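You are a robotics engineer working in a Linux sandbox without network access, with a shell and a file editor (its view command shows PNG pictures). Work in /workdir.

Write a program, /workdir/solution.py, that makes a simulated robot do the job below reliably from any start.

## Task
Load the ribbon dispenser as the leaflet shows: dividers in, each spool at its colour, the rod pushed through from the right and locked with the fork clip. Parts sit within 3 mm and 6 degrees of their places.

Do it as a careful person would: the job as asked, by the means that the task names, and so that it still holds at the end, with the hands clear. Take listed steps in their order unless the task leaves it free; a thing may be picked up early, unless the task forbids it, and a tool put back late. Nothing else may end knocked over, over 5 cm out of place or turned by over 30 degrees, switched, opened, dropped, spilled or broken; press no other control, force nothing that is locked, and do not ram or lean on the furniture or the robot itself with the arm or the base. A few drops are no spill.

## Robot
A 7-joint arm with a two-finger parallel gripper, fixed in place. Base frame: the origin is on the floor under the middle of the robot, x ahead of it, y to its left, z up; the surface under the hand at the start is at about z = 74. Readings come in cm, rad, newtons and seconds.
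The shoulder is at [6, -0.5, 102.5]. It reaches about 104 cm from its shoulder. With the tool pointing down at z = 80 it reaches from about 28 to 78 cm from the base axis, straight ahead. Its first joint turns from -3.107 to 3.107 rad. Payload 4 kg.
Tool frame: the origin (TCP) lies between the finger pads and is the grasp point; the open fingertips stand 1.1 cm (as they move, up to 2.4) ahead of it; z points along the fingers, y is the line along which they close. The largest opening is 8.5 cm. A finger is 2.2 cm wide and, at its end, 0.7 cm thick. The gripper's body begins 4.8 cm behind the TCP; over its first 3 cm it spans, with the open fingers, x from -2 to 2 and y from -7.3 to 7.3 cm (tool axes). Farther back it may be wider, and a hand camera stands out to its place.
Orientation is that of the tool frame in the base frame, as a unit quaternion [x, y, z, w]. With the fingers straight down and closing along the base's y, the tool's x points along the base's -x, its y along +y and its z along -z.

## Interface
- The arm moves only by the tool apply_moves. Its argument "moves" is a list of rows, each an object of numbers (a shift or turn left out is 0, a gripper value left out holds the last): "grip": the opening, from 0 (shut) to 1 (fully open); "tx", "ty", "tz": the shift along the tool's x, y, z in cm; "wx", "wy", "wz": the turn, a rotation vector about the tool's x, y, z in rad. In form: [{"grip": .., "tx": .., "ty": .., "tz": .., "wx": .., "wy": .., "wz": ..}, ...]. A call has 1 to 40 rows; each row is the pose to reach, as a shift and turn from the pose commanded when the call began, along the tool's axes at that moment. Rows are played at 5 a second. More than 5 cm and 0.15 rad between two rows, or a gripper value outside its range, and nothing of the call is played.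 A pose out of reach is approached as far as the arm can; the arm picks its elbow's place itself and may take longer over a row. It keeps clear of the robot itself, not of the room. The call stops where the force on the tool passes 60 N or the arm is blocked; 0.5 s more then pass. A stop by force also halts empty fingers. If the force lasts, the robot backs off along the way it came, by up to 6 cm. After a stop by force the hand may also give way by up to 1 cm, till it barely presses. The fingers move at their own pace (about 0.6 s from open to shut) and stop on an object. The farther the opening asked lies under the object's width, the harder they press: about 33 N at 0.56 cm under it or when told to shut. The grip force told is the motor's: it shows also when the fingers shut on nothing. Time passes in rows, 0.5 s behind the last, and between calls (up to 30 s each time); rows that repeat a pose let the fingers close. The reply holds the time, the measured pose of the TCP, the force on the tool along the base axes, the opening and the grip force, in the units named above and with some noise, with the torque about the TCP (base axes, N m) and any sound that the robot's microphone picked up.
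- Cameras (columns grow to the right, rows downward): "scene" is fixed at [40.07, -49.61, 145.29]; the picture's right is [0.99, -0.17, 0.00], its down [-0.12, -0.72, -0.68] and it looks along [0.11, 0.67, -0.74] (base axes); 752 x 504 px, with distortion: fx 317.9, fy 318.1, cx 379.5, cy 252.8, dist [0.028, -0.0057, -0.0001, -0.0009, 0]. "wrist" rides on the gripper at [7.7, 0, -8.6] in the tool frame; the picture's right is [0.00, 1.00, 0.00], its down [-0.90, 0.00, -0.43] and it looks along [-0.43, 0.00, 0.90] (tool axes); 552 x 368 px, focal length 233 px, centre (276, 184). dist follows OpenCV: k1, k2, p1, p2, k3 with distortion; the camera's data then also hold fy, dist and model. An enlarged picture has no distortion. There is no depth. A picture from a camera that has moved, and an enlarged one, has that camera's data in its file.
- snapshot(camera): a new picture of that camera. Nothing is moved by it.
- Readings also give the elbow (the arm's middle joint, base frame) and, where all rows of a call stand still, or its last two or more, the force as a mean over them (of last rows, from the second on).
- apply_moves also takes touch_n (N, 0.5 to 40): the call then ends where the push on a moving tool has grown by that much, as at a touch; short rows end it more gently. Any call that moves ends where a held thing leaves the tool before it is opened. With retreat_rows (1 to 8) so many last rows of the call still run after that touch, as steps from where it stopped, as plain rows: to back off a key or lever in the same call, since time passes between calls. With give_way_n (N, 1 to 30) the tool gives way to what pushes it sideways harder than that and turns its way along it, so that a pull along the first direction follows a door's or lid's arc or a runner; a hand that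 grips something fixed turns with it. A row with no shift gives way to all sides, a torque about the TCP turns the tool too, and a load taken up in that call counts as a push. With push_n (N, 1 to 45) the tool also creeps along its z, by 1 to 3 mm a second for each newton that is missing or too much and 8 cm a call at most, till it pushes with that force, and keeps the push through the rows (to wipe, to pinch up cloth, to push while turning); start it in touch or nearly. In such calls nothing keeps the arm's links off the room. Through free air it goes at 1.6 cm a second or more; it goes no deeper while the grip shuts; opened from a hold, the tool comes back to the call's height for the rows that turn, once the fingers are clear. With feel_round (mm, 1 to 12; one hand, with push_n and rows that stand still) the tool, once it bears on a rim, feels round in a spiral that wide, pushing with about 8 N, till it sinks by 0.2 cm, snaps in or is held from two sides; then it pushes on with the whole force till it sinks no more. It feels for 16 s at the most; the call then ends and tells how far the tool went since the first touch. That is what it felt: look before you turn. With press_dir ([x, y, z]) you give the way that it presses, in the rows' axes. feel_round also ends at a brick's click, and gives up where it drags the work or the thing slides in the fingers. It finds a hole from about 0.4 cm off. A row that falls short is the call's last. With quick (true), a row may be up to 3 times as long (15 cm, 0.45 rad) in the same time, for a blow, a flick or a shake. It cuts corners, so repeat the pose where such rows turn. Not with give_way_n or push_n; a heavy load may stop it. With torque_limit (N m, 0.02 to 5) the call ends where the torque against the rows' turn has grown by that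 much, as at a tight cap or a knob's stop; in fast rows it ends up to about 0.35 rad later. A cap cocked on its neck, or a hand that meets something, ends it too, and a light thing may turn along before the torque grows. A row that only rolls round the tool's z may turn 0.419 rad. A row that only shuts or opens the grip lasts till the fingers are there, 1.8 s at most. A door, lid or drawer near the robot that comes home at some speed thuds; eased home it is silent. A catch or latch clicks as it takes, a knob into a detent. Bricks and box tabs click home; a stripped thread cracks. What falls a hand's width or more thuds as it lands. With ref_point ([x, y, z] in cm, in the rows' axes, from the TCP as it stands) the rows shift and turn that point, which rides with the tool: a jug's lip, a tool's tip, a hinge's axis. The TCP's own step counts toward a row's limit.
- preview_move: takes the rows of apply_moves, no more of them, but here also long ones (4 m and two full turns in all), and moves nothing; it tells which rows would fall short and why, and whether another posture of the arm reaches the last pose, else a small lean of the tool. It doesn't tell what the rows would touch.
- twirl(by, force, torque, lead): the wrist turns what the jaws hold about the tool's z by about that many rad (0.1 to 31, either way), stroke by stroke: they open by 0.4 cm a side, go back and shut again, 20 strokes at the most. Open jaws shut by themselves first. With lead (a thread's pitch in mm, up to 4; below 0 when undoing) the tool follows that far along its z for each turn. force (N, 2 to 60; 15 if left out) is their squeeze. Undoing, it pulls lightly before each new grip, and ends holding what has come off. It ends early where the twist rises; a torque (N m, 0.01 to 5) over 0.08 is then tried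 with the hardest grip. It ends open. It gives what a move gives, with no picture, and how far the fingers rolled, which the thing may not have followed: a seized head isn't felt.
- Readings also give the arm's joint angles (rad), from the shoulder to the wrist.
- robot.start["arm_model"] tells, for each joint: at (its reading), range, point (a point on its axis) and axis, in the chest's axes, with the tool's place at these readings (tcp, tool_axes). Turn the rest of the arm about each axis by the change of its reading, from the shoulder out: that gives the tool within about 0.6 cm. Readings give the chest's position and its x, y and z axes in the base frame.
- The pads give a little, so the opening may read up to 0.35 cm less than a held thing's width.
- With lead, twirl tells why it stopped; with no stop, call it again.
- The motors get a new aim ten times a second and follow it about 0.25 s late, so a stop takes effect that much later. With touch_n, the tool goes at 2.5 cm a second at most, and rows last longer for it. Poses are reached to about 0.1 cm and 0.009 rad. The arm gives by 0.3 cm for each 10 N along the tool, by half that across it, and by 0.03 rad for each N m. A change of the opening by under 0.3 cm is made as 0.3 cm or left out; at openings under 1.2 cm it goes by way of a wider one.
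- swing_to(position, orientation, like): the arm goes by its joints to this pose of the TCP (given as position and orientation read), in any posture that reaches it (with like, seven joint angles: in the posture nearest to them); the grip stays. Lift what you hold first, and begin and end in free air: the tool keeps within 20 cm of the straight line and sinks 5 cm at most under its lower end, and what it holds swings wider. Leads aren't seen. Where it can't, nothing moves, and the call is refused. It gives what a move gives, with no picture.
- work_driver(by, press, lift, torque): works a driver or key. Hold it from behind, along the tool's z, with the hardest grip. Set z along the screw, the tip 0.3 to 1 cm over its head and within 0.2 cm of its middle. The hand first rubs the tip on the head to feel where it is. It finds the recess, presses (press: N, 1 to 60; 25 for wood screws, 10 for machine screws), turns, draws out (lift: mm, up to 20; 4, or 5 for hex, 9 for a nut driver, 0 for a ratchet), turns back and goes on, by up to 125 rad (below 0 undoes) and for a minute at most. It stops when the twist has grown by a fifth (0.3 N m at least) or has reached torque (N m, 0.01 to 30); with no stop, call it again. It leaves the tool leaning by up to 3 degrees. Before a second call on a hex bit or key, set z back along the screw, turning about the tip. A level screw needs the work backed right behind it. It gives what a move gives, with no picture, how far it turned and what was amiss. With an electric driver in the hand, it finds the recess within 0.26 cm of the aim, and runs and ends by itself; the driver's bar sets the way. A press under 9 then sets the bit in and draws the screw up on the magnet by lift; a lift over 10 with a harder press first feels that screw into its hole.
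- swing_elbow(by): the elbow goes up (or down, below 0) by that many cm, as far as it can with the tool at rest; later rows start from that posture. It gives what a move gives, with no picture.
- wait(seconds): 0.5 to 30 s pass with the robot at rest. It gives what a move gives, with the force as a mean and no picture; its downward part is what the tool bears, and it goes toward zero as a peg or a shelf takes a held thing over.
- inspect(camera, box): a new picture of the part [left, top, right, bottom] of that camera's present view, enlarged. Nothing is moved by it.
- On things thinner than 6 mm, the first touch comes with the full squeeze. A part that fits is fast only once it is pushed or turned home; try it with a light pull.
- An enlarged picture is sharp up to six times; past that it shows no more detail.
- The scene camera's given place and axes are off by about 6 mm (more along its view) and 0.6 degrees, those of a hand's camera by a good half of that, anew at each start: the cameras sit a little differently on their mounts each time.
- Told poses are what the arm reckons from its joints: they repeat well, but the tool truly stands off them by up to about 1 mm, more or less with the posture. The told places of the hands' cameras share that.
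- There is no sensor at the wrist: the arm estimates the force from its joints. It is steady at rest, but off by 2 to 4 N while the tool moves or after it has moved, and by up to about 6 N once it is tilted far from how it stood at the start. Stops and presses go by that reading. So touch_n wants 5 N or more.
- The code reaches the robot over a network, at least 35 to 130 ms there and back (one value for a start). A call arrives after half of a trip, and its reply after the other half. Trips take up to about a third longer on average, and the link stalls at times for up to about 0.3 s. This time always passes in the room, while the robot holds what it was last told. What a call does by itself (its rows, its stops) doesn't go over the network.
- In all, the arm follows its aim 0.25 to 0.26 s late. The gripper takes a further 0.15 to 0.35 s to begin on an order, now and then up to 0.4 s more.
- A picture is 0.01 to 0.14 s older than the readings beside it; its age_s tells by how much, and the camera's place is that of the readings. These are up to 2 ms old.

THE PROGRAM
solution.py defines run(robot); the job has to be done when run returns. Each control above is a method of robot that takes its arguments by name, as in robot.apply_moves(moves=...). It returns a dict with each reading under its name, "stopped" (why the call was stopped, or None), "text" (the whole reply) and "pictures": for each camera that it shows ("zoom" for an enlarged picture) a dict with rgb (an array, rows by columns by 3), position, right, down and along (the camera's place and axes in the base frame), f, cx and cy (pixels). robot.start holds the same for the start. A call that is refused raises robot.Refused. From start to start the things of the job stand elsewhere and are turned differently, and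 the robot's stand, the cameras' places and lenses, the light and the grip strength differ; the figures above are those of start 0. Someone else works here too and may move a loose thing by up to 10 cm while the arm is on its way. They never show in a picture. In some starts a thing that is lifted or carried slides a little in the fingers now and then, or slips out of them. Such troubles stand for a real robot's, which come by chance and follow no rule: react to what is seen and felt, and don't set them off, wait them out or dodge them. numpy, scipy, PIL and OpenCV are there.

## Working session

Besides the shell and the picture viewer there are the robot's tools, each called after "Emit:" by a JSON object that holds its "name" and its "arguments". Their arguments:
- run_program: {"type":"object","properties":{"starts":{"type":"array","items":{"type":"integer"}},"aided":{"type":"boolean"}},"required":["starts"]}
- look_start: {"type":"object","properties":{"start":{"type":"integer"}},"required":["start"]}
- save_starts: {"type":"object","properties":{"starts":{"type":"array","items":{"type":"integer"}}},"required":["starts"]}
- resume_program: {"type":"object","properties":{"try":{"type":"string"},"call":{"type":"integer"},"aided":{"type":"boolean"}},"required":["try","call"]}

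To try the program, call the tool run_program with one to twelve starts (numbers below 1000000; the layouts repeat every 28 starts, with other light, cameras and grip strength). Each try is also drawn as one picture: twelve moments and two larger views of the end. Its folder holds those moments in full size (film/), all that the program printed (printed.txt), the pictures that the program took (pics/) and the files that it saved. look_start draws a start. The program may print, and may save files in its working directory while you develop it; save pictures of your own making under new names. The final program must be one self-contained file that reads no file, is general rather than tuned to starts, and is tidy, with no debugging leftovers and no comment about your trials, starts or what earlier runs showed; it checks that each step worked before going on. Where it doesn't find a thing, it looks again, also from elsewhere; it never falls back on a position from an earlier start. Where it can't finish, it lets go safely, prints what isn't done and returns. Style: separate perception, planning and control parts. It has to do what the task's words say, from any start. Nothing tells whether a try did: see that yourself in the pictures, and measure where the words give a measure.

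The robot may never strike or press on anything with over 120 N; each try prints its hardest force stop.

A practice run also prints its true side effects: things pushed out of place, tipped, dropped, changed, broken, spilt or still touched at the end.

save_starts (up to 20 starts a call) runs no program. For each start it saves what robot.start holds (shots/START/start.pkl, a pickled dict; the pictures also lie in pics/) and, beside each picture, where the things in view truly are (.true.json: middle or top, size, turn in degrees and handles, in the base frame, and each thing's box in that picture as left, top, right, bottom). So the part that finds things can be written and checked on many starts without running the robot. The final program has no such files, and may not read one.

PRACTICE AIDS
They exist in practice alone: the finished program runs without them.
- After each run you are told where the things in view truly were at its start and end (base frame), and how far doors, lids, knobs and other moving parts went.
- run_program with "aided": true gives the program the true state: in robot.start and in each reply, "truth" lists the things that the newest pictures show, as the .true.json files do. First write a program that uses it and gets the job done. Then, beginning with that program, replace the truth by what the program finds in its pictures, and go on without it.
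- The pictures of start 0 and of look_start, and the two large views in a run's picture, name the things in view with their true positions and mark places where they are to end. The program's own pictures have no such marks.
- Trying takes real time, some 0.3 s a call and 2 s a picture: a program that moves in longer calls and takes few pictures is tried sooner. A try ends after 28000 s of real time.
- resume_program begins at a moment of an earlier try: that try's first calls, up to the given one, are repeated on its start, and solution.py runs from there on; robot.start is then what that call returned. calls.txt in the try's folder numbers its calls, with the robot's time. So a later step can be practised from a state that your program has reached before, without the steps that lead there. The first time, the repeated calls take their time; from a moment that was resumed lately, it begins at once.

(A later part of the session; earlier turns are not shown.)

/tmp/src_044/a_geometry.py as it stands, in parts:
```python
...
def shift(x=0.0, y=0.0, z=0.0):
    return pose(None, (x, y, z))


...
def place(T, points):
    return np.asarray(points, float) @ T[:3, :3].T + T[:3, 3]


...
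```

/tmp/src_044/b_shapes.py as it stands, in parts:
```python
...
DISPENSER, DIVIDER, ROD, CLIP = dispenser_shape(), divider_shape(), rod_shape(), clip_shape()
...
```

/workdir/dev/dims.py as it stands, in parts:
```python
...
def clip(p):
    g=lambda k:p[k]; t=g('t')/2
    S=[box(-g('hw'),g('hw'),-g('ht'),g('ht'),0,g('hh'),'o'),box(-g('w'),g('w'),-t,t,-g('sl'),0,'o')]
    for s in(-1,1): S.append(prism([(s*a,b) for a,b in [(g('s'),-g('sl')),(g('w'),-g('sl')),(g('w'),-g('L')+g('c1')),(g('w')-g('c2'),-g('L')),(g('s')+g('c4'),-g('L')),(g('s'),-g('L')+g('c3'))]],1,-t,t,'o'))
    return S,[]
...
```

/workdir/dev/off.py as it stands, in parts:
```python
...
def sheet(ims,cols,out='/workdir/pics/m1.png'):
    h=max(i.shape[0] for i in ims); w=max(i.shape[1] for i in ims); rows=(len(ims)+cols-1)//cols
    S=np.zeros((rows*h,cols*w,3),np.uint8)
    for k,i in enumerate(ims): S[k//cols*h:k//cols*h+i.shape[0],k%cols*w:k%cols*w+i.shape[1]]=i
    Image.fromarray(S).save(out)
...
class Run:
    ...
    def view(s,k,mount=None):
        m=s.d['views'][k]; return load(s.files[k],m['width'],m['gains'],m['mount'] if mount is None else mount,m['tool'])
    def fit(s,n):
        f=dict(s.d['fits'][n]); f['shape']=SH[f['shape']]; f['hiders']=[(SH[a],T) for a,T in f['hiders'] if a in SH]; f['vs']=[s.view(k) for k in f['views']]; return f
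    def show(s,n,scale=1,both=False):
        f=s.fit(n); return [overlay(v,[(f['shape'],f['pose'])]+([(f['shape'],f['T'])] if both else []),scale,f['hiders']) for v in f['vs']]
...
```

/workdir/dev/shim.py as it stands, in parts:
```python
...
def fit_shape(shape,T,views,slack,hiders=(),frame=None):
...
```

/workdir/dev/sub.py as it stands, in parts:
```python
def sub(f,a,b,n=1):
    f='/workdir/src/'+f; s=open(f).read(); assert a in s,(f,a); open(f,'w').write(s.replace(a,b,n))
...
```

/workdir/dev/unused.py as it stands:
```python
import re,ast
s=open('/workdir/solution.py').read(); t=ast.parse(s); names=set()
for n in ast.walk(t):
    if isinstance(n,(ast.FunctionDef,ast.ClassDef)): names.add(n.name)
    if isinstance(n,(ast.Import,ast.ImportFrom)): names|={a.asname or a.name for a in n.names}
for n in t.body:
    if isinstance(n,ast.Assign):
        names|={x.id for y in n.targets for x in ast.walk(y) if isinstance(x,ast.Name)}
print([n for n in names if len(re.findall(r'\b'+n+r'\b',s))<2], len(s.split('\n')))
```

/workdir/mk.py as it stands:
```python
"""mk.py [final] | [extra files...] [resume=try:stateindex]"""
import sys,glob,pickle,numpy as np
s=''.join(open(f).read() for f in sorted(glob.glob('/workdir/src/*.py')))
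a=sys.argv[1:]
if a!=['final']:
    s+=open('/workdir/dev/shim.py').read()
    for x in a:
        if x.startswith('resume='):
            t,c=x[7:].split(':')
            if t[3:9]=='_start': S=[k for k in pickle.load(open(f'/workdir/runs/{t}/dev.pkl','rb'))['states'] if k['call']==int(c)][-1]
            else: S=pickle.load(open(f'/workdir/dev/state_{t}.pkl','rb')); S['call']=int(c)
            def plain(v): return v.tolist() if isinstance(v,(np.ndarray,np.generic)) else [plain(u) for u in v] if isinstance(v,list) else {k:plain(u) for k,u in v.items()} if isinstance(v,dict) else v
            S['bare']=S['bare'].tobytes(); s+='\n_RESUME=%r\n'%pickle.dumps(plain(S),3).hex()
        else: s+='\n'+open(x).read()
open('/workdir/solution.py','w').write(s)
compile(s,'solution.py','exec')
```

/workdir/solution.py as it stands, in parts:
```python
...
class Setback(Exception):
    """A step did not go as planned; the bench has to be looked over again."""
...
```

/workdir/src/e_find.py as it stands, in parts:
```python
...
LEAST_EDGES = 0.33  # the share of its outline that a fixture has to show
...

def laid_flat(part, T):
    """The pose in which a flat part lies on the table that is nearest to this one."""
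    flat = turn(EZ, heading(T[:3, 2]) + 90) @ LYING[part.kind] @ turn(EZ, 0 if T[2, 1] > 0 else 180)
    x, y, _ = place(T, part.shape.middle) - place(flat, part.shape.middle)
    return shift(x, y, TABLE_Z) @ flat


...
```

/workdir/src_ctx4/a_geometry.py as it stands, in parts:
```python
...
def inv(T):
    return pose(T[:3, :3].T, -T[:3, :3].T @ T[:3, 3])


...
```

Emit:
{"name": "run_program", "arguments": {"starts": [516,519,528,529,530,531,532,533,534,535,536,537]}}

```text
start 516: the program ran to its end; ended at 505 s after 304 calls; force stops 0; side effects: none; picture: runs/045_start516/film.png
truly, at the start (base frame, cm): white ribbon dispenser middle [60.4, -14.4, 76.9], turned 91.0 degrees; red ribbon spool middle [48.1, -15.3, 77.1], turned 172.0 degrees; yellow ribbon spool middle [50.3, 0.8, 77.1], turned 172.0 degrees; green ribbon spool middle [47.4, -20.6, 77.1], turned 172.0 degrees; blue ribbon spool middle [49.6, -4.6, 77.1], turned 172.0 degrees; pink ribbon spool middle [48.8, -9.9, 77.1], turned 172.0 degrees; black divider middle [72.5, -8.5, 77.3], turned -86.0 degrees; black divider middle [72.8, -13.0, 77.3], turned -86.0 degrees; black divider middle [73.1, -17.5, 77.3], turned -86.0 degrees; black divider middle [73.4, -22.0, 77.3], turned -86.0 degrees; orange fork clip middle [69.2, 10.2, 74.5], turned -62.0 degrees; spindle rod middle [46.9, -36.7, 76.5], turned -27.0 degrees; spool rest middle [48.8, -9.9, 74.6], turned -98.0 degrees
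truly, at the end (base frame, cm): white ribbon dispenser middle [60.4, -14.4, 76.9], turned 91.0 degrees; red ribbon spool middle [60.5, -19.9, 78.0], turned -179.0 degrees; yellow ribbon spool middle [60.4, -17.1, 78.0], turned 2.0 degrees; green ribbon spool middle [60.3, -14.3, 78.0], turned 2.0 degrees; blue ribbon spool middle [60.2, -11.4, 78.0], turned 1.0 degrees; pink ribbon spool middle [60.2, -8.6, 78.0], turned 2.0 degrees; black divider middle [60.5, -18.4, 78.2], turned -89.0 degrees; black divider middle [60.4, -12.7, 78.2], turned -89.0 degrees; black divider middle [60.4, -15.6, 78.2], turned -89.0 degrees; black divider middle [60.2, -9.9, 78.2], turned -89.0 degrees; orange fork clip middle [60.6, -22.2, 78.7], turned -89.0 degrees; spindle rod middle [60.4, -13.9, 78.0], turned -179.0 degrees; spool rest middle [48.8, -9.9, 74.6], turned -98.0 degrees; divider rest middle [72.8, -13.0, 74.9], turned -86.0 degrees; rod rest middle [47.4, -35.8, 75.4], turned -117.0 degrees; leaflet middle [88.2, -17.0, 87.3], turned -90.0 degrees
dispenser is not where it was. | The dispenser is loaded and locked.

start 519: the program ran to its end; ended at 457 s after 277 calls; force stops 0; side effects: none; picture: runs/045_start519/film.png
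truly, at the start (base frame, cm): white ribbon dispenser middle [60.1, 4.6, 76.9], turned -85.0 degrees; red ribbon spool middle [43.6, 5.2, 77.1], turned 173.0 degrees; yellow ribbon spool middle [45.5, 21.3, 77.1], turned 173.0 degrees; green ribbon spool middle [43.0, -0.1, 77.1], turned 173.0 degrees; blue ribbon spool middle [44.8, 16.0, 77.1], turned 173.0 degrees; pink ribbon spool middle [44.2, 10.6, 77.1], turned 173.0 degrees; black divider middle [71.1, 10.3, 77.3], turned -90.0 degrees; black divider middle [71.1, 5.8, 77.3], turned -90.0 degrees; black divider middle [71.1, 1.3, 77.3], turned -90.0 degrees; black divider middle [71.1, -3.2, 77.3], turned -90.0 degrees; orange fork clip middle [57.7, 20.3, 74.5], turned -23.0 degrees; spindle rod middle [52.4, -21.1, 76.5], turned -14.0 degrees; spool rest middle [44.2, 10.6, 74.6], turned -97.0 degrees; divider rest middle [71.1, 5.8, 74.9], turned -90.0 degrees
truly, at the end (base frame, cm): white ribbon dispenser middle [60.1, 4.6, 76.9], turned -85.0 degrees; red ribbon spool middle [59.7, 10.0, 78.0], turned 5.0 degrees; yellow ribbon spool middle [59.9, 7.4, 78.0], turned -174.0 degrees; green ribbon spool middle [60.2, 4.4, 78.0], turned -175.0 degrees; blue ribbon spool middle [60.4, 1.6, 78.0], turned 6.0 degrees; pink ribbon spool middle [60.8, -1.3, 78.0], turned -175.0 degrees; black divider middle [60.3, 3.0, 78.2], turned -84.0 degrees; black divider middle [59.8, 8.7, 78.2], turned -85.0 degrees; black divider middle [60.1, 5.8, 78.2], turned -84.0 degrees; black divider middle [60.6, 0.1, 78.2], turned -84.0 degrees; orange fork clip middle [59.4, 12.3, 78.7], turned 95.0 degrees; spindle rod middle [60.2, 4.2, 78.0], turned -175.0 degrees; spool rest middle [44.2, 10.6, 74.6], turned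 -97.0 degrees; divider rest middle [71.1, 5.8, 74.9], turned -90.0 degrees; rod rest middle [52.6, -20.0, 75.4], turned -104.0 degrees; leaflet middle [88.2, 3.0, 87.3], turned -90.0 degrees
The dispenser is loaded and locked.

start 528: the program ran to its end; ended at 507 s after 298 calls; force stops 0; side effects: none; picture: runs/045_start528/film.png
truly, at the start (base frame, cm): white ribbon dispenser middle [61.4, -2.4, 76.9], turned -98.0 degrees; red ribbon spool middle [45.7, 0.9, 77.1], turned -170.0 degrees; yellow ribbon spool middle [42.9, 16.8, 77.1], turned -170.0 degrees; green ribbon spool middle [46.7, -4.5, 77.1], turned -170.0 degrees; blue ribbon spool middle [43.8, 11.5, 77.1], turned -170.0 degrees; pink ribbon spool middle [44.8, 6.2, 77.1], turned -170.0 degrees; black divider middle [73.6, 2.5, 77.3], turned -90.0 degrees; black divider middle [73.6, -2.0, 77.3], turned -90.0 degrees; black divider middle [73.6, -6.5, 77.3], turned -90.0 degrees; black divider middle [73.6, -11.0, 77.3], turned -90.0 degrees; orange fork clip middle [64.3, 17.0, 74.5], turned 7.0 degrees; spindle rod middle [59.8, -33.0, 76.5], turned -23.0 degrees; spool rest middle [44.8, 6.2, 74.6], turned -80.0 degrees
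truly, at the end (base frame, cm): white ribbon dispenser middle [61.4, -2.4, 76.9], turned -98.0 degrees; red ribbon spool middle [62.1, 2.9, 78.0], turned -8.0 degrees; yellow ribbon spool middle [61.8, 0.2, 78.0], turned -8.0 degrees; green ribbon spool middle [61.4, -2.6, 78.0], turned -8.0 degrees; blue ribbon spool middle [60.9, -5.5, 78.0], turned -8.0 degrees; pink ribbon spool middle [60.5, -8.2, 78.0], turned -8.0 degrees; black divider middle [60.7, -6.9, 78.2], turned -98.0 degrees; black divider middle [61.2, -4.1, 78.2], turned -98.0 degrees; black divider middle [62.0, 1.6, 78.2], turned -98.0 degrees; black divider middle [61.6, -1.2, 78.2], turned -98.0 degrees; orange fork clip middle [62.5, 5.2, 78.7], turned 82.0 degrees; spindle rod middle [61.3, -2.9, 78.0], turned -8.0 degrees; spool rest middle [44.8, 6.2, 74.6], turned -80.0 degrees; divider rest middle [73.6, -2.0, 74.9], turned -90.0 degrees; leaflet middle [88.2, -7.0, 87.3], turned -90.0 degrees; rod rest middle [60.3, -32.0, 75.4], turned -112.0 degrees
The dispenser is loaded and locked.

start 529: the program ran to its end; ended at 473 s after 283 calls; force stops 0; side effects: none; picture: runs/045_start529/film.png
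truly, at the start (base frame, cm): white ribbon dispenser middle [59.5, 12.8, 76.9], turned 93.0 degrees; red ribbon spool middle [43.6, 16.4, 77.1], turned 162.0 degrees; yellow ribbon spool middle [48.6, 31.9, 77.1], turned 162.0 degrees; green ribbon spool middle [42.0, 11.3, 77.1], turned 162.0 degrees; blue ribbon spool middle [46.9, 26.7, 77.1], turned 162.0 degrees; pink ribbon spool middle [45.3, 21.6, 77.1], turned 162.0 degrees; black divider middle [70.7, 18.9, 77.3], turned -88.0 degrees; black divider middle [70.9, 14.4, 77.3], turned -88.0 degrees; black divider middle [71.1, 9.9, 77.3], turned -88.0 degrees; black divider middle [71.3, 5.4, 77.3], turned -88.0 degrees; orange fork clip middle [69.1, 36.0, 74.5], turned -102.0 degrees; spindle rod middle [49.8, -9.3, 76.5], turned 7.0 degrees; spool rest middle [45.3, 21.6, 74.6], turned -108.0 degrees; rod rest middle [49.8, -8.2, 75.4], turned -83.0 degrees; divider rest middle [70.9, 14.4, 74.9], turned -88.0 degrees
truly, at the end (base frame, cm): white ribbon dispenser middle [59.5, 12.8, 76.9], turned 93.0 degrees; red ribbon spool middle [59.8, 7.4, 78.0], turned 3.0 degrees; yellow ribbon spool middle [59.7, 10.0, 78.0], turned -178.0 degrees; green ribbon spool middle [59.6, 12.9, 78.0], turned 3.0 degrees; blue ribbon spool middle [59.3, 15.8, 78.0], turned 3.0 degrees; pink ribbon spool middle [59.3, 18.8, 78.0], turned 4.0 degrees; black divider middle [59.5, 14.4, 78.2], turned -87.0 degrees; black divider middle [59.6, 11.6, 78.2], turned -88.0 degrees; black divider middle [59.8, 8.7, 78.2], turned -88.0 degrees; black divider middle [59.4, 17.3, 78.2], turned -87.0 degrees; orange fork clip middle [59.9, 5.0, 78.7], turned -87.0 degrees; spindle rod middle [59.5, 13.2, 78.0], turned 3.0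 degrees; spool rest middle [45.3, 21.6, 74.6], turned -108.0 degrees; divider rest middle [70.9, 14.4, 74.9], turned -88.0 degrees; rod rest middle [49.7, -8.2, 75.4], turned -83.0 degrees; leaflet middle [88.2, 13.0, 87.3], turned -90.0 degrees
The dispenser is loaded and locked.

start 530: the program ran to its end; ended at 457 s after 277 calls; force stops 0; side effects: none; picture: runs/045_start530/film.png
truly, at the start (base frame, cm): white ribbon dispenser middle [62.4, 10.1, 76.9], turned -85.0 degrees; red ribbon spool middle [44.8, 7.4, 77.1], turned -173.0 degrees; yellow ribbon spool middle [42.7, 23.5, 77.1], turned -173.0 degrees; green ribbon spool middle [45.5, 2.0, 77.1], turned -173.0 degrees; blue ribbon spool middle [43.4, 18.1, 77.1], turned -173.0 degrees; pink ribbon spool middle [44.1, 12.7, 77.1], turned -173.0 degrees; black divider middle [73.6, 12.5, 77.3], turned -90.0 degrees; black divider middle [73.6, 8.0, 77.3], turned -90.0 degrees; black divider middle [73.6, 3.5, 77.3], turned -90.0 degrees; black divider middle [73.6, -1.0, 77.3], turned -90.0 degrees; orange fork clip middle [72.8, 21.6, 75.4], turned -30.0 degrees; spindle rod middle [53.1, -13.8, 76.5], turned -16.0 degrees; white shelf bar middle [49.8, -43.8, 74.8], turned -90.0 degrees; rod rest middle [53.4, -12.7, 75.4], turned -106.0 degrees; white shelf bar middle [57.3, -43.8, 74.8], turned -90.0 degrees; white shelf bar middle [64.8, -43.8, 74.8], turned -90.0 degrees
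truly, at the end (base frame, cm): white ribbon dispenser middle [62.4, 10.2, 76.9], turned -85.0 degrees; red ribbon spool middle [62.0, 15.7, 78.0], turned 5.0 degrees; yellow ribbon spool middle [62.2, 12.8, 78.0], turned 4.0 degrees; green ribbon spool middle [62.4, 9.8, 78.0], turned -175.0 degrees; blue ribbon spool middle [62.7, 7.0, 78.0], turned -175.0 degrees; pink ribbon spool middle [62.9, 4.3, 78.0], turned 5.0 degrees; black divider middle [62.0, 14.2, 78.2], turned -85.0 degrees; black divider middle [62.3, 11.3, 78.2], turned -85.0 degrees; black divider middle [62.8, 5.7, 78.2], turned -85.0 degrees; black divider middle [62.6, 8.5, 78.2], turned -85.0 degrees; orange fork clip middle [61.8, 17.9, 78.7], turned 95.0 degrees; spindle rod middle [62.4, 9.7, 78.0], turned 5.0 degrees; divider rest middle [73.6, 8.0, 74.9], turned -90.0 degrees; leaflet middle [88.6, 4.3, 87.3], turned -90.0 degrees; spool rest middle [44.1, 12.7, 74.6], turned -83.0 degrees; rod rest middle [53.4, -12.7, 75.4], turned -106.0 degrees
The dispenser is loaded and locked.

start 531: the program ran to its end; ended at 568 s after 338 calls; force stops 0; side effects: none; picture: runs/045_start531/film.png
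truly, at the start (base frame, cm): white ribbon dispenser middle [64.9, 5.2, 76.9], turned -96.0 degrees; red ribbon spool middle [51.0, 8.5, 77.1], turned -160.0 degrees; yellow ribbon spool middle [45.5, 23.8, 77.1], turned -160.0 degrees; green ribbon spool middle [52.8, 3.5, 77.1], turned -160.0 degrees; blue ribbon spool middle [47.4, 18.7, 77.1], turned -160.0 degrees; pink ribbon spool middle [49.2, 13.6, 77.1], turned -160.0 degrees; black divider middle [78.3, 9.4, 77.3], turned -93.0 degrees; black divider middle [78.0, 4.9, 77.3], turned -93.0 degrees; black divider middle [77.8, 0.4, 77.3], turned -93.0 degrees; black divider middle [77.6, -4.1, 77.3], turned -93.0 degrees; orange fork clip middle [72.7, 15.8, 74.7], turned -3.0 degrees; spindle rod middle [45.1, -12.6, 76.5], turned -18.0 degrees; rod rest middle [45.5, -11.6, 75.4], turned -108.0 degrees; white shelf bar middle [54.8, -43.8, 74.8], turned -90.0 degrees; white shelf bar middle [62.3, -43.8, 74.8], turned -90.0 degrees; white shelf bar middle [69.8, -43.8, 74.8], turned -90.0 degrees
truly, at the end (base frame, cm): white ribbon dispenser middle [64.6, -0.4, 76.9], turned -96.0 degrees; red ribbon spool middle [65.1, 5.2, 78.0], turned -6.0 degrees; yellow ribbon spool middle [64.8, 2.4, 78.0], turned -6.0 degrees; green ribbon spool middle [64.6, -0.4, 78.0], turned 174.0 degrees; blue ribbon spool middle [64.2, -3.3, 78.0], turned 174.0 degrees; pink ribbon spool middle [64.0, -6.3, 78.0], turned -7.0 degrees; black divider middle [64.5, -2.0, 78.2], turned -96.0 degrees; black divider middle [64.1, -4.8, 78.2], turned -96.0 degrees; black divider middle [64.8, 0.8, 78.2], turned -96.0 degrees; black divider middle [65.0, 3.7, 78.2], turned -96.0 degrees; orange fork clip middle [65.4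, 7.3, 78.7], turned 84.0 degrees; spindle rod middle [64.5, -0.8, 78.0], turned -6.0 degrees; divider rest middle [78.0, 4.9, 74.9], turned -93.0 degrees; leaflet middle [93.2, 3.0, 87.3], turned -90.0 degrees; spool rest middle [49.2, 13.6, 74.6], turned -70.0 degrees; rod rest middle [45.5, -11.5, 75.4], turned -108.0 degrees
dispenser is not where it was. | The dispenser is loaded and locked.

start 532: the program ran to its end; ended at 509 s after 308 calls; force stops 0; side effects: none; picture: runs/045_start532/film.png
truly, at the start (base frame, cm): white ribbon dispenser middle [65.8, -8.4, 76.9], turned -86.0 degrees; red ribbon spool middle [51.3, 0.6, 77.1], turned 164.0 degrees; yellow ribbon spool middle [55.7, 16.1, 77.1], turned 164.0 degrees; green ribbon spool middle [49.9, -4.6, 77.1], turned 164.0 degrees; blue ribbon spool middle [54.3, 10.9, 77.1], turned 164.0 degrees; pink ribbon spool middle [52.8, 5.8, 77.1], turned 164.0 degrees; black divider middle [78.2, -1.5, 77.3], turned -92.0 degrees; black divider middle [78.0, -6.0, 77.3], turned -92.0 degrees; black divider middle [77.9, -10.5, 77.3], turned -92.0 degrees; black divider middle [77.8, -15.0, 77.3], turned -92.0 degrees; orange fork clip middle [64.7, 13.1, 74.5], turned -145.0 degrees; spindle rod middle [45.3, -20.0, 76.5], turned -32.0 degrees; spool rest middle [52.8, 5.8, 74.6], turned -106.0 degrees; divider rest middle [78.0, -6.0, 74.9], turned -92.0 degrees; rod rest middle [46.0, -19.1, 75.4], turned -122.0 degrees
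truly, at the end (base frame, cm): white ribbon dispenser middle [62.1, -16.3, 76.9], turned -88.0 degrees; red ribbon spool middle [61.9, -10.9, 78.0], turned 2.0 degrees; yellow ribbon spool middle [61.9, -13.5, 78.0], turned 2.0 degrees; green ribbon spool middle [62.1, -16.5, 78.0], turned -178.0 degrees; blue ribbon spool middle [62.1, -19.4, 78.0], turned -179.0 degrees; pink ribbon spool middle [62.3, -22.2, 78.0], turned 2.0 degrees; black divider middle [62.1, -15.1, 78.2], turned -87.0 degrees; black divider middle [61.9, -12.2, 78.2], turned -88.0 degrees; black divider middle [62.2, -20.8, 78.2], turned -88.0 degrees; orange fork clip middle [61.8, -8.5, 78.7], turned 92.0 degrees; spindle rod middle [62.0, -16.8, 78.0], turned 2.0 degrees; rod rest middle [46.0, -19.1, 75.4], turned -122.0 degrees; spool rest middle [52.8, 5.7, 74.6], turned -106.0 degrees; divider rest middle [78.0, -6.0, 74.9], turned -92.0 degrees; leaflet middle [93.2, -7.0, 87.3], turned -90.0 degrees
dispenser is not where it was. | The dispenser is loaded and locked.

start 533: the program ran to its end; ended at 445 s after 277 calls; force stops 0; side effects: none; picture: runs/045_start533/film.png
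truly, at the start (base frame, cm): white ribbon dispenser middle [61.6, -5.9, 76.9], turned -94.0 degrees; red ribbon spool middle [46.4, 1.4, 77.1], turned -169.0 degrees; yellow ribbon spool middle [43.2, 17.3, 77.1], turned -169.0 degrees; green ribbon spool middle [47.4, -3.9, 77.1], turned -169.0 degrees; blue ribbon spool middle [44.3, 12.0, 77.1], turned -169.0 degrees; pink ribbon spool middle [45.3, 6.7, 77.1], turned -169.0 degrees; black divider middle [73.6, 2.5, 77.3], turned -90.0 degrees; black divider middle [73.6, -2.0, 77.3], turned -90.0 degrees; black divider middle [73.6, -6.5, 77.3], turned -90.0 degrees; black divider middle [73.6, -11.0, 77.3], turned -90.0 degrees; orange fork clip middle [67.7, 13.4, 74.5], turned 175.0 degrees; spindle rod middle [44.5, -21.1, 76.5], turned -10.0 degrees; spool rest middle [45.3, 6.7, 74.6], turned -79.0 degrees; divider rest middle [73.6, -2.0, 74.9], turned -90.0 degrees
truly, at the end (base frame, cm): white ribbon dispenser middle [61.6, -5.9, 76.9], turned -94.0 degrees; red ribbon spool middle [62.0, -0.6, 78.0], turned 176.0 degrees; yellow ribbon spool middle [61.8, -3.2, 78.0], turned 176.0 degrees; green ribbon spool middle [61.6, -6.0, 78.0], turned -4.0 degrees; blue ribbon spool middle [61.4, -8.9, 78.0], turned -4.0 degrees; pink ribbon spool middle [61.2, -11.7, 78.0], turned 176.0 degrees; black divider middle [61.3, -10.4, 78.2], turned -94.0 degrees; black divider middle [62.0, -1.9, 78.2], turned -94.0 degrees; black divider middle [61.8, -4.7, 78.2], turned -94.0 degrees; black divider middle [61.6, -7.6, 78.2], turned -94.0 degrees; orange fork clip middle [62.2, 1.8, 78.7], turned 86.0 degrees; spindle rod middle [61.6, -6.4, 78.0], turned -4.0 degrees; divider rest middle [73.6, -1.8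, 74.9], turned -90.0 degrees; leaflet middle [88.2, -7.0, 87.3], turned -90.0 degrees; spool rest middle [45.3, 6.7, 74.6], turned -79.0 degrees; rod rest middle [44.7, -20.1, 75.4], turned -100.0 degrees
The dispenser is loaded and locked.

start 534: the program ran to its end; ended at 533 s after 300 calls; force stops 0; side effects: none; picture: runs/045_start534/film.png
truly, at the start (base frame, cm): white ribbon dispenser middle [66.2, -7.5, 76.9], turned -80.0 degrees; red ribbon spool middle [53.2, 0.4, 77.1], turned -168.0 degrees; yellow ribbon spool middle [49.8, 16.2, 77.1], turned -168.0 degrees; green ribbon spool middle [54.3, -4.9, 77.1], turned -168.0 degrees; blue ribbon spool middle [51.0, 10.9, 77.1], turned -168.0 degrees; pink ribbon spool middle [52.1, 5.6, 77.1], turned -168.0 degrees; black divider middle [78.1, 2.1, 77.3], turned -91.0 degrees; black divider middle [78.0, -2.4, 77.3], turned -91.0 degrees; black divider middle [77.9, -6.9, 77.3], turned -91.0 degrees; black divider middle [77.8, -11.4, 77.3], turned -91.0 degrees; orange fork clip middle [69.7, 13.4, 74.5], turned 0.0 degrees; spindle rod middle [61.4, -32.5, 76.5], turned -37.0 degrees; spool rest middle [52.1, 5.6, 74.6], turned -78.0 degrees; divider rest middle [78.0, -2.4, 74.9], turned -91.0 degrees
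truly, at the end (base frame, cm): white ribbon dispenser middle [66.2, -7.5, 76.9], turned -80.0 degrees; red ribbon spool middle [65.4, -2.1, 78.0], turned 11.0 degrees; yellow ribbon spool middle [65.8, -4.8, 78.0], turned 9.0 degrees; green ribbon spool middle [66.3, -7.7, 78.0], turned -170.0 degrees; blue ribbon spool middle [66.8, -10.5, 78.0], turned -170.0 degrees; pink ribbon spool middle [67.2, -13.2, 78.0], turned -170.0 degrees; black divider middle [66.5, -9.2, 78.2], turned -80.0 degrees; black divider middle [66.1, -6.3, 78.2], turned -81.0 degrees; black divider middle [65.6, -3.5, 78.2], turned -80.0 degrees; black divider middle [67.0, -11.9, 78.2], turned -81.0 degrees; orange fork clip middle [65.0, 0.2, 78.7], turned 100.0 degrees; spindle rod middle [66.3, -8.0, 78.0], turned 9.0 degrees; spool rest middle [52.1, 5.6, 74.6], turned -78.0 degrees; divider rest middle [78.0, -2.4, 74.9], turned -91.0 degrees; rod rest middle [62.1, -31.6, 75.4], turned -127.0 degrees; leaflet middle [93.2, -7.0, 87.3], turned -90.0 degrees
The dispenser is loaded and locked.

start 535: the program ran to its end; ended at 457 s after 277 calls; force stops 0; side effects: none; picture: runs/045_start535/film.png
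truly, at the start (base frame, cm): white ribbon dispenser middle [59.9, -4.8, 76.9], turned -86.0 degrees; red ribbon spool middle [42.1, -4.4, 77.1], turned 157.0 degrees; yellow ribbon spool middle [48.4, 10.6, 77.1], turned 157.0 degrees; green ribbon spool middle [40.1, -9.4, 77.1], turned 157.0 degrees; blue ribbon spool middle [46.3, 5.6, 77.1], turned 157.0 degrees; pink ribbon spool middle [44.2, 0.6, 77.1], turned 157.0 degrees; black divider middle [73.5, 0.7, 77.3], turned -90.0 degrees; black divider middle [73.5, -3.8, 77.3], turned -90.0 degrees; black divider middle [73.5, -8.3, 77.3], turned -90.0 degrees; black divider middle [73.6, -12.8, 77.3], turned -90.0 degrees; orange fork clip middle [67.4, 17.8, 74.5], turned 167.0 degrees; spindle rod middle [61.0, -32.5, 76.5], turned -15.0 degrees; blue sweet roll middle [40.8, 57.0, 77.8], turned -90.0 degrees; pink sweet roll middle [49.8, 57.0, 77.8], turned -90.0 degrees; spool rest middle [44.2, 0.6, 74.6], turned -113.0 degrees
truly, at the end (base frame, cm): white ribbon dispenser middle [59.9, -4.8, 76.9], turned -86.0 degrees; red ribbon spool middle [59.6, 0.8, 78.0], turned -176.0 degrees; yellow ribbon spool middle [59.7, -2.1, 78.0], turned 3.0 degrees; green ribbon spool middle [59.9, -5.1, 78.0], turned -176.0 degrees; blue ribbon spool middle [60.1, -7.8, 78.0], turned -177.0 degrees; pink ribbon spool middle [60.3, -10.7, 78.0], turned -176.0 degrees; black divider middle [60.2, -9.3, 78.2], turned -86.0 degrees; black divider middle [59.8, -3.7, 78.2], turned -86.0 degrees; black divider middle [60.0, -6.5, 78.2], turned -86.0 degrees; black divider middle [59.7, -0.8, 78.2], turned -86.0 degrees; orange fork clip middle [59.4, 3.0, 78.7], turned 94.0 degrees; spindle rod middle [59.9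, -5.3, 78.0], turned -176.0 degrees; divider rest middle [73.5, -3.8, 74.9], turned -90.0 degrees; leaflet middle [88.2, -9.3, 87.3], turned -90.0 degrees; spool rest middle [44.2, 0.6, 74.6], turned -113.0 degrees; rod rest middle [61.3, -31.4, 75.4], turned -105.0 degrees
The dispenser is loaded and locked.

start 536: the program ran to its end; ended at 455 s after 277 calls; force stops 0; side effects: none; picture: runs/045_start536/film.png
truly, at the start (base frame, cm): white ribbon dispenser middle [59.8, -17.5, 76.9], turned -93.0 degrees; red ribbon spool middle [50.2, -4.2, 77.1], turned -177.0 degrees; yellow ribbon spool middle [49.3, 11.9, 77.1], turned -177.0 degrees; green ribbon spool middle [50.5, -9.6, 77.1], turned -177.0 degrees; blue ribbon spool middle [49.6, 6.5, 77.1], turned -177.0 degrees; pink ribbon spool middle [49.9, 1.2, 77.1], turned -177.0 degrees; black divider middle [73.6, -7.5, 77.3], turned -90.0 degrees; black divider middle [73.6, -12.0, 77.3], turned -90.0 degrees; black divider middle [73.6, -16.5, 77.3], turned -90.0 degrees; black divider middle [73.6, -21.0, 77.3], turned -90.0 degrees; orange fork clip middle [65.5, -0.8, 74.5], turned 115.0 degrees; spindle rod middle [48.0, -29.5, 76.5], turned -11.0 degrees; rod rest middle [48.2, -28.4, 75.4], turned -101.0 degrees; spool rest middle [49.9, 1.2, 74.6], turned -87.0 degrees; divider rest middle [73.6, -12.0, 74.9], turned -90.0 degrees
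truly, at the end (base frame, cm): white ribbon dispenser middle [59.8, -17.5, 76.9], turned -93.0 degrees; red ribbon spool middle [60.0, -12.1, 78.0], turned -3.0 degrees; yellow ribbon spool middle [59.9, -14.9, 78.0], turned 178.0 degrees; green ribbon spool middle [59.8, -17.7, 78.0], turned -3.0 degrees; blue ribbon spool middle [59.7, -20.7, 78.0], turned 176.0 degrees; pink ribbon spool middle [59.5, -23.5, 78.0], turned 177.0 degrees; black divider middle [59.8, -19.2, 78.2], turned -93.0 degrees; black divider middle [60.0, -13.5, 78.2], turned -93.0 degrees; black divider middle [59.6, -22.1, 78.2], turned -92.0 degrees; black divider middle [59.9, -16.3, 78.2], turned -93.0 degrees; orange fork clip middle [60.2, -9.8, 78.7], turned 87.0 degrees; spindle rod middle [59.8, -18.0, 78.0], turned -3.0 degrees; divider rest middle [73.6, -12.0, 74.9], turned -90.0 degrees; leaflet middle [88.2, -17.0, 87.3], turned -90.0 degrees; spool rest middle [49.9, 1.2, 74.6], turned -87.0 degrees; rod rest middle [48.2, -28.4, 75.4], turned -101.0 degrees
The dispenser is loaded and locked.

start 537: the program ran to its end; ended at 501 s after 296 calls; force stops 0; side effects: none; picture: runs/045_start537/film.png
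truly, at the start (base frame, cm): white ribbon dispenser middle [61.6, -8.4, 76.9], turned -90.0 degrees; red ribbon spool middle [49.4, 4.8, 77.1], turned -164.0 degrees; yellow ribbon spool middle [44.9, 20.3, 77.1], turned -164.0 degrees; green ribbon spool middle [50.9, -0.4, 77.1], turned -164.0 degrees; blue ribbon spool middle [46.4, 15.1, 77.1], turned -164.0 degrees; pink ribbon spool middle [47.9, 9.9, 77.1], turned -164.0 degrees; black divider middle [72.9, 6.7, 77.3], turned -88.0 degrees; black divider middle [73.0, 2.2, 77.3], turned -88.0 degrees; black divider middle [73.1, -2.3, 77.3], turned -88.0 degrees; black divider middle [73.3, -6.8, 77.3], turned -88.0 degrees; orange fork clip middle [68.6, 13.9, 74.8], turned -36.0 degrees; spindle rod middle [46.9, -17.0, 76.5], turned 38.0 degrees; rod rest middle [46.3, -16.1, 75.4], turned -52.0 degrees; spool rest middle [47.9, 9.9, 74.6], turned -74.0 degrees; divider rest middle [73.0, 2.2, 74.9], turned -88.0 degrees
truly, at the end (base frame, cm): white ribbon dispenser middle [61.6, -8.4, 76.9], turned -90.0 degrees; red ribbon spool middle [61.5, -3.0, 78.0], turned -179.0 degrees; yellow ribbon spool middle [61.5, -5.7, 78.0], turned 0.0 degrees; green ribbon spool middle [61.6, -8.5, 78.0], turned 0.0 degrees; blue ribbon spool middle [61.6, -11.5, 78.0], turned 1.0 degrees; pink ribbon spool middle [61.7, -14.2, 78.0], turned -180.0 degrees; black divider middle [61.6, -12.9, 78.2], turned -90.0 degrees; black divider middle [61.6, -7.2, 78.2], turned -90.0 degrees; black divider middle [61.5, -4.4, 78.2], turned -89.0 degrees; black divider middle [61.6, -10.1, 78.2], turned -90.0 degrees; orange fork clip middle [61.5, -0.7, 78.7], turned -90.0 degrees; spindle rod middle [61.6, -8.9, 78.0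], turned 1.0 degrees; spool rest middle [47.9, 9.9, 74.6], turned -74.0 degrees; divider rest middle [73.0, 2.2, 74.9], turned -88.0 degrees; rod rest middle [46.3, -16.1, 75.4], turned -52.0 degrees; leaflet middle [88.8, -5.9, 87.3], turned -91.0 degrees
The dispenser is loaded and locked.
```

```bash
cd /workdir && for s in 516 531 532; do echo == $s; grep -B4 "^SETBACK" runs/045_start$s/log.txt | cut -c1-150; done; for s in 528 534 537 531; do echo == $s; grep -E "^(pick|put|press|back)" runs/045_start$s/log.txt | awk '{printf "%s:%s ", $1, $4}'; echo; done; ls runs/045_start532/film runs/045_start532/pics | tail -8
```

```text
== 516
   fit#277 measure_held clip [93] d [-0.08 -0.02 0.09 | 0.1 0.8 -0.2] e0.67 t0.99 s1.00
put @264 t442 clip
   fit#278 measure_held clip [94, 95] d [-0.03 -0.01 0.09 | -0.2 -0.4 -0.0] e0.73 t0.97 s1.00
   fit#279 measure_fixture dispenser [94, 95] d [0.01 -0.00 0.01 | 0.0 0.0 -0.0] e0.18 t0.63 s0.03
SETBACK @268 the dispenser is not where it was
== 531
   fit#148 measure_held divider [18] d [0.01 0.01 0.04 | 0.0 0.2 -0.0] e0.64 t0.99 s1.00
put @41 t83 divider
   fit#149 measure_held divider [19, 20] d [-0.00 -0.01 0.02 | -0.0 -0.3 0.0] e0.40 t1.00 s1.00
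   fit#150 measure_fixture dispenser [19, 20] d [0.27 0.12 -0.08 | 0.0 -0.0 0.0] e0.32 t0.47 s0.84
SETBACK @45 the dispenser is not where it was
== 532
   fit#148 measure_held divider [18] d [0.00 -0.04 -0.03 | 0.0 0.4 -0.0] e0.61 t1.00 s1.00
put @41 t80 divider
   fit#149 measure_held divider [19, 20] d [-0.01 0.01 0.02 | 0.0 -0.0 -0.0] e0.62 t0.87 s1.00
   fit#150 measure_fixture dispenser [19, 20] d [0.34 -0.11 -0.02 | 0.0 0.0 -0.8] e0.02 t0.11 s0.86
SETBACK @45 the dispenser is not where it was
== 528
pick:divider put:divider pick:divider put:divider pick:divider put:divider pick:divider put:divider pick:red put:red pick:yellow put:yellow pick:green put:green pick:blue put:blue pick:pink put:pink pick:rod put:rod pick:clip put:clip pick:clip put:clip 
== 534
pick:divider put:divider pick:divider put:divider pick:divider put:divider pick:divider put:divider pick:red put:red pick:yellow put:yellow pick:green put:green pick:blue put:blue pick:pink put:pink pick:rod put:rod pick:clip put:clip pick:clip put:clip 
== 537
pick:divider put:divider pick:divider put:divider pick:divider put:divider pick:divider put:divider pick:red put:red pick:yellow put:yellow pick:green put:green pick:blue put:blue pick:pink put:pink pick:rod put:rod pick:clip put:clip pick:clip put:clip 
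== 531
pick:divider put:divider put:divider pick:divider put:divider pick:divider put:divider pick:divider put:divider pick:red put:red pick:yellow put:yellow pick:green put:green pick:blue put:blue pick:pink put:pink pick:rod put:rod pick:clip put:clip pick:clip put:clip 
333_zoom.json
333_zoom.png
336_wrist.json
336_wrist.png
337_zoom.json
337_zoom.png
345_zoom.json
345_zoom.png
```

```bash
cd /workdir && cat > /tmp/s1.py <<'EOF'
import glob,re,collections,numpy as np
D=collections.defaultdict(list)
for f in sorted(glob.glob('/workdir/runs/0[3-4]*/log.txt')):
    cur=None; L=open(f).read().split('\n')
    for i,l in enumerate(L):
        if re.match(r'(put|let_go|press|pick|take_stock|review)',l):
            w=l.split(); 
            if w[0]=='put': part=w[-1]
            cur=w[0]
        m=re.search(r'measure_fixture dispenser .* e([\d.]+) t([\d.]+) s([\d.]+)',l)
        if m: D[cur,part].append((*map(float,m.groups()),f.split('/')[-2],L[i+1].startswith('SETBACK')))
for k,v in sorted(D.items()):
    a=np.array([x[:3] for x in v if not x[4]])
    print(k,len(a),'e',np.percentile(a[:,0],[0,1,5,50]).round(2),'t',np.percentile(a[:,1],[0,1,5,50]).round(2),'s',np.percentile(a[:,2],[0,1,5,50]).round(2))
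    print('      low',[x[:4] for x in sorted(v)[:5]])
EOF
python3 /tmp/s1.py; cat > /tmp/v5.py <<'EOF'
exec(open('/workdir/dev/off.py').read())
R=Run('045_start532'); n=len(R.d['views'])
ims=[np.clip(R.view(k).image*255,0,255).astype(np.uint8) for k in (n-1,)]
fs=[f for f in R.d['fits'] if f['who']=='measure' and f['shape']=='rod']
ims+=[np.clip(R.view(k).image*255,0,255).astype(np.uint8) for k in fs[-2]['views'][:1]]
ims+=Run('045_start531').show(150)[:1]+Run('045_start516').show(279)[:1]
sheet([cv2.resize(i,(552,368)) for i in ims],2)
EOF
python3 /tmp/v5.py
```

```text
('let_go', 'clip') 56 e [0.5  0.52 0.54 0.76] t [0.41 0.42 0.44 0.68] s [0.06 0.06 0.07 0.13]
      low [(0.5, 0.41, 0.53, '035_start430'), (0.53, 0.44, 0.55, '035_start421'), (0.53, 0.46, 0.57, '032_start339'), (0.54, 0.42, 0.54, '030_start210'), (0.55, 0.51, 0.51, '030_start3341')]
('let_go', 'divider') 207 e [0.57 0.58 0.6  0.73] t [0.41 0.41 0.44 0.6 ] s [0.15 0.46 0.48 0.66]
      low [(0.57, 0.73, 0.76, '032_start353'), (0.58, 0.62, 0.73, '035_start435'), (0.58, 0.75, 0.75, '032_start339'), (0.58, 0.77, 0.75, '030_start211'), (0.59, 0.6, 0.59, '032_start357')]
('let_go', 'rod') 54 e [0.76 0.77 0.79 0.83] t [0.78 0.79 0.8  0.83] s [0.45 0.45 0.46 0.47]
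      low [(0.76, 0.84, 0.46, '030_start205'), (0.78, 0.81, 0.46, '032_start357'), (0.79, 0.82, 0.47, '045_start516'), (0.79, 0.83, 0.46, '035_start378'), (0.79, 0.83, 0.47, '045_start532')]
('let_go', 'spool') 260 e [0.48 0.55 0.58 0.69] t [0.37 0.42 0.46 0.64] s [0.15 0.15 0.15 0.26]
      low [(0.48, 0.6, 0.28, '032_start355'), (0.52, 0.65, 0.28, '040_start504'), (0.55, 0.71, 0.36, '045_start516'), (0.55, 0.85, 0.33, '032_start356'), (0.56, 0.56, 0.27, '032_start356')]
('put', 'clip') 63 e [0.35 0.36 0.56 0.76] t [0.29 0.3  0.36 0.56] s [0.04 0.04 0.05 0.1 ]
      low [(0.16, 0.55, 0.05, '036_start376'), (0.17, 0.47, 0.05, '035_start376'), (0.18, 0.63, 0.03, '045_start516'), (0.22, 0.5, 0.04, '035_start376'), (0.27, 0.56, 0.04, '035_start376')]
('put', 'divider') 211 e [0.58 0.62 0.63 0.69] t [0.4  0.42 0.44 0.56] s [0.1  0.32 0.64 0.84]
      low [(0.01, 0.0, 0.88, '030_start91243'), (0.02, 0.11, 0.86, '045_start532'), (0.26, 0.52, 0.89, '030_start205'), (0.32, 0.47, 0.84, '045_start531'), (0.58, 0.66, 0.88, '032_start355')]
('put', 'rod') 55 e [0.46 0.47 0.51 0.66] t [0.37 0.38 0.39 0.57] s [0.41 0.44 0.48 0.57]
      low [(0.46, 0.41, 0.47, '045_start534'), (0.48, 0.47, 0.49, '032_start338'), (0.5, 0.54, 0.56, '040_start504'), (0.51, 0.39, 0.54, '030_start4568'), (0.53, 0.52, 0.48, '035_start431')]
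('put', 'spool') 260 e [0.72 0.75 0.77 0.82] t [0.35 0.38 0.47 0.63] s [0.18 0.19 0.19 0.28]
      low [(0.72, 0.54, 0.32, '032_start356'), (0.74, 0.7, 0.22, '035_start378'), (0.74, 0.72, 0.22, '032_start356'), (0.75, 0.59, 0.29, '030_start91243'), (0.75, 0.64, 0.24, '030_start210')]
```

View /workdir/pics/m1.png

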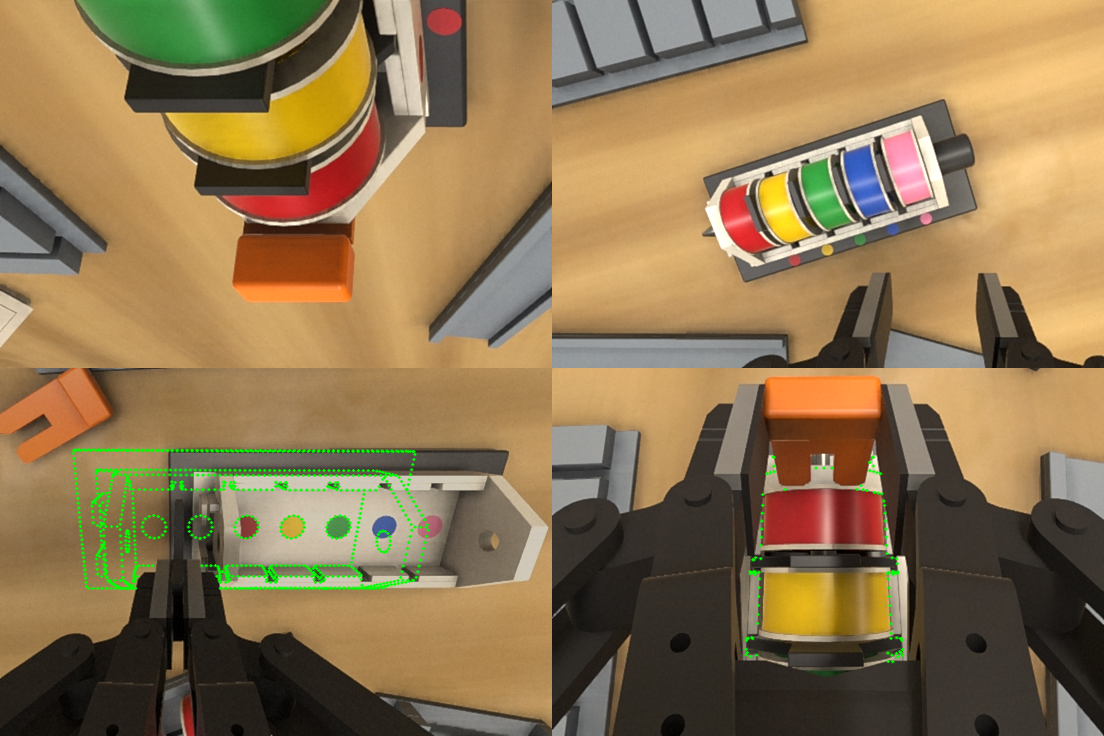

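```bash
cd /workdir && cat > /tmp/s2.py <<'EOF'
exec(open('/workdir/dev/off.py').read())
import collections
out=collections.defaultdict(list)
for name in sys.argv[1:]:
    R=Run(name); F=R.d['fits']
    ns=[n for n,f in enumerate(F) if f['who']=='measure_fixture' and f['shape']=='dispenser' and F[n-1]['who']=='measure_held']
    for tag,n in (('div1',ns[0]),('div3',ns[2]),('sp1',ns[4]),('sp4',ns[7]),('rod',ns[9]),('clip',ns[10])):
        f=R.fit(n); hid=[(s,T) for s,T in f['hiders']]
        for dy in (-5.7,-2.85,-1.4,1.4,2.85,5.7):
            D=f['pose']@shift(0,dy,0)@inv(f['pose'])
            h=[(s,D@T if np.linalg.norm(place(inv(f['pose']),place(T,s.middle))[[0]])<1 and k<len(hid)-1 else T) for k,(s,T) in enumerate(hid)]
            g=fit_shape(DISPENSER,D@f['pose'],f['vs'],f['slack'],h)
            if np.linalg.norm((g.pose-f['pose'])[:3,3])>0.4: out[tag].append((round(g.edges,2),dy,round(f['q'][0],2)))
for k,v in out.items(): print(k,sorted(v)[::-1][:5])
EOF
export OMP_NUM_THREADS=1; (python3 /tmp/s2.py 045_start528 045_start529 045_start530 045_start533 > /tmp/o1 & python3 /tmp/s2.py 045_start534 045_start535 045_start536 045_start537 > /tmp/o2; wait); cat /tmp/o1 /tmp/o2
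```

```text
Traceback (most recent call last):
  File "/tmp/s2.py", line 7, in <module>
    for tag,n in (('div1',ns[0]),('div3',ns[2]),('sp1',ns[4]),('sp4',ns[7]),('rod',ns[9]),('clip',ns[10])):
                                                                                                  ~~^^^^
IndexError: list index out of range
Traceback (most recent call last):
  File "/tmp/s2.py", line 7, in <module>
    for tag,n in (('div1',ns[0]),('div3',ns[2]),('sp1',ns[4]),('sp4',ns[7]),('rod',ns[9]),('clip',ns[10])):
                                                                                                  ~~^^^^
IndexError: list index out of range
```

```bash
cd /workdir && sed -i "s/ and F\[n-1\]\['who'\]=='measure_held'\]/ and F[n-1]['who'] in ('measure_held','fit_held_rod')]/" /tmp/s2.py; export OMP_NUM_THREADS=1; (python3 /tmp/s2.py 045_start528 045_start529 045_start530 045_start533 > /tmp/o1 & python3 /tmp/s2.py 045_start534 045_start535 045_start536 045_start537 > /tmp/o2; wait); cat /tmp/o1 /tmp/o2
```

```text
div1 [(0.41, -5.7, 0.71), (0.39, -2.85, 0.71), (0.39, -5.7, 0.64), (0.38, -5.7, 0.63), (0.35, -2.85, 0.64)]
div3 [(0.39, 2.85, 0.68), (0.39, 2.85, 0.65), (0.38, 2.85, 0.72), (0.34, 2.85, 0.67), (0.34, 1.4, 0.72)]
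sp1 [(0.81, 1.4, 0.81), (0.76, 1.4, 0.78), (0.73, 5.7, 0.81), (0.71, 2.85, 0.81), (0.7, 2.85, 0.78)]
sp4 [(0.81, 1.4, 0.83), (0.8, 2.85, 0.83), (0.8, 2.85, 0.81), (0.8, 1.4, 0.81), (0.79, 1.4, 0.81)]
rod [(0.8, 1.4, 0.8), (0.75, -1.4, 0.8), (0.74, 1.4, 0.76), (0.69, 5.7, 0.8), (0.66, -1.4, 0.76)]
clip [(0.61, -2.85, 0.8), (0.6, -2.85, 0.79), (0.58, -1.4, 0.8), (0.57, 1.4, 0.75), (0.57, -2.85, 0.75)]
div1 [(0.4, -5.7, 0.67), (0.38, -2.85, 0.67), (0.37, -5.7, 0.65), (0.36, -1.4, 0.65), (0.36, -2.85, 0.65)]
div3 [(0.41, 2.85, 0.7), (0.4, 2.85, 0.69), (0.4, 2.85, 0.68), (0.38, 2.85, 0.68), (0.37, 1.4, 0.68)]
sp1 [(0.83, 1.4, 0.8), (0.82, 1.4, 0.84), (0.74, 2.85, 0.84), (0.71, 2.85, 0.8), (0.7, 5.7, 0.82)]
sp4 [(0.82, 2.85, 0.84), (0.82, -5.7, 0.82), (0.81, 2.85, 0.83), (0.81, 1.4, 0.84), (0.8, 2.85, 0.83)]
rod [(0.65, 1.4, 0.67), (0.65, 1.4, 0.67), (0.57, 1.4, 0.68), (0.56, -1.4, 0.68), (0.55, -1.4, 0.67)]
clip [(0.73, 1.4, 0.77), (0.65, 2.85, 0.77), (0.64, -1.4, 0.77), (0.61, 5.7, 0.77), (0.61, -2.85, 0.77)]
```

```bash
cd /workdir && grep -h "find_fixture dispenser" runs/0[34]*/log.txt | grep -o "e0\.[0-9]*" | sort | uniq -c | head -5; grep -h "look_over dispenser" runs/0[34]*/log.txt | grep -o " e0\.[0-9]*" | sort | uniq -c | head -5; grep -n LEAST_EDGES src/*.py
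```

```text
      3 e0.20
      1 e0.21
      1 e0.22
      2 e0.23
      1 e0.26
      1  e0.17
      1  e0.18
      7  e0.19
      7  e0.20
      7  e0.21
src/e_find.py:19:LEAST_EDGES = 0.33  # the share of its outline that a fixture has to show
src/i_look.py:89:            if fit.edges > LEAST_EDGES:
src/i_look.py:128:        if fit.edges < LEAST_EDGES:
src/i_look.py:214:        if fit.edges < LEAST_EDGES:
```

```bash
cd /workdir && for k in "find_fixture dispenser" "look_over dispenser"; do echo $k; grep "$k" runs/0[34]*/log.txt | sed -E 's/runs\/([0-9]+_start[0-9]+).* e(0\.[0-9]+) .*/\2 \1/' | awk '$1<0.62{a[$2]=a[$2]" "$1} END{for(k in a) print "  ",k,substr(a[k],1,90)}'; done
```

```text
find_fixture dispenser
   032_start357  0.55
   035_start420  0.60
   030_start203  0.53
   035_start383  0.60
   035_start435  0.60
   032_start355  0.26 0.34 0.37 0.20 0.35 0.36 0.22 0.36 0.35 0.23 0.33 0.37 0.20 0.34 0.35 0.20 0.34 0.36
look_over dispenser
   032_start355  0.20 0.19 0.21 0.21 0.20 0.19 0.19 0.20 0.20 0.19 0.24 0.23 0.22 0.21 0.19 0.19 0.24 0.24
```

```bash
cd /workdir && python3 - <<'EOF'
exec(open('dev/sub.py').read())
sub('e_find.py','''def laid_flat(''','''def is_there(fixture, fit):
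    """Does a close look bear a fixture out? The dispenser's long sides fit even when it was shifted along them."""
    return fit.edges > (0.45 if fixture.shape is DISPENSER else LEAST_EDGES)


def laid_flat(''')
sub('i_look.py','''        if fit.edges < LEAST_EDGES:
            if fixture is scene.dispenser:''','''        if not is_there(fixture, fit):
            if fixture is scene.dispenser:''')
sub('i_look.py','''        if fit.edges < LEAST_EDGES:
            raise Setback(f"the {fixture.name}''','''        if not is_there(fixture, fit):
            raise Setback(f"the {fixture.name}''')
EOF
python3 mk.py final && awk 'length>120{print FILENAME": "FNR}' src/*.py; python3 dev/unused.py; rm -rf /tmp/src_046; cp -r src /tmp/src_046; cp solution.py /tmp/final_c.py; python3 mk.py
```

```text
['run', '__len__'] 2377
```

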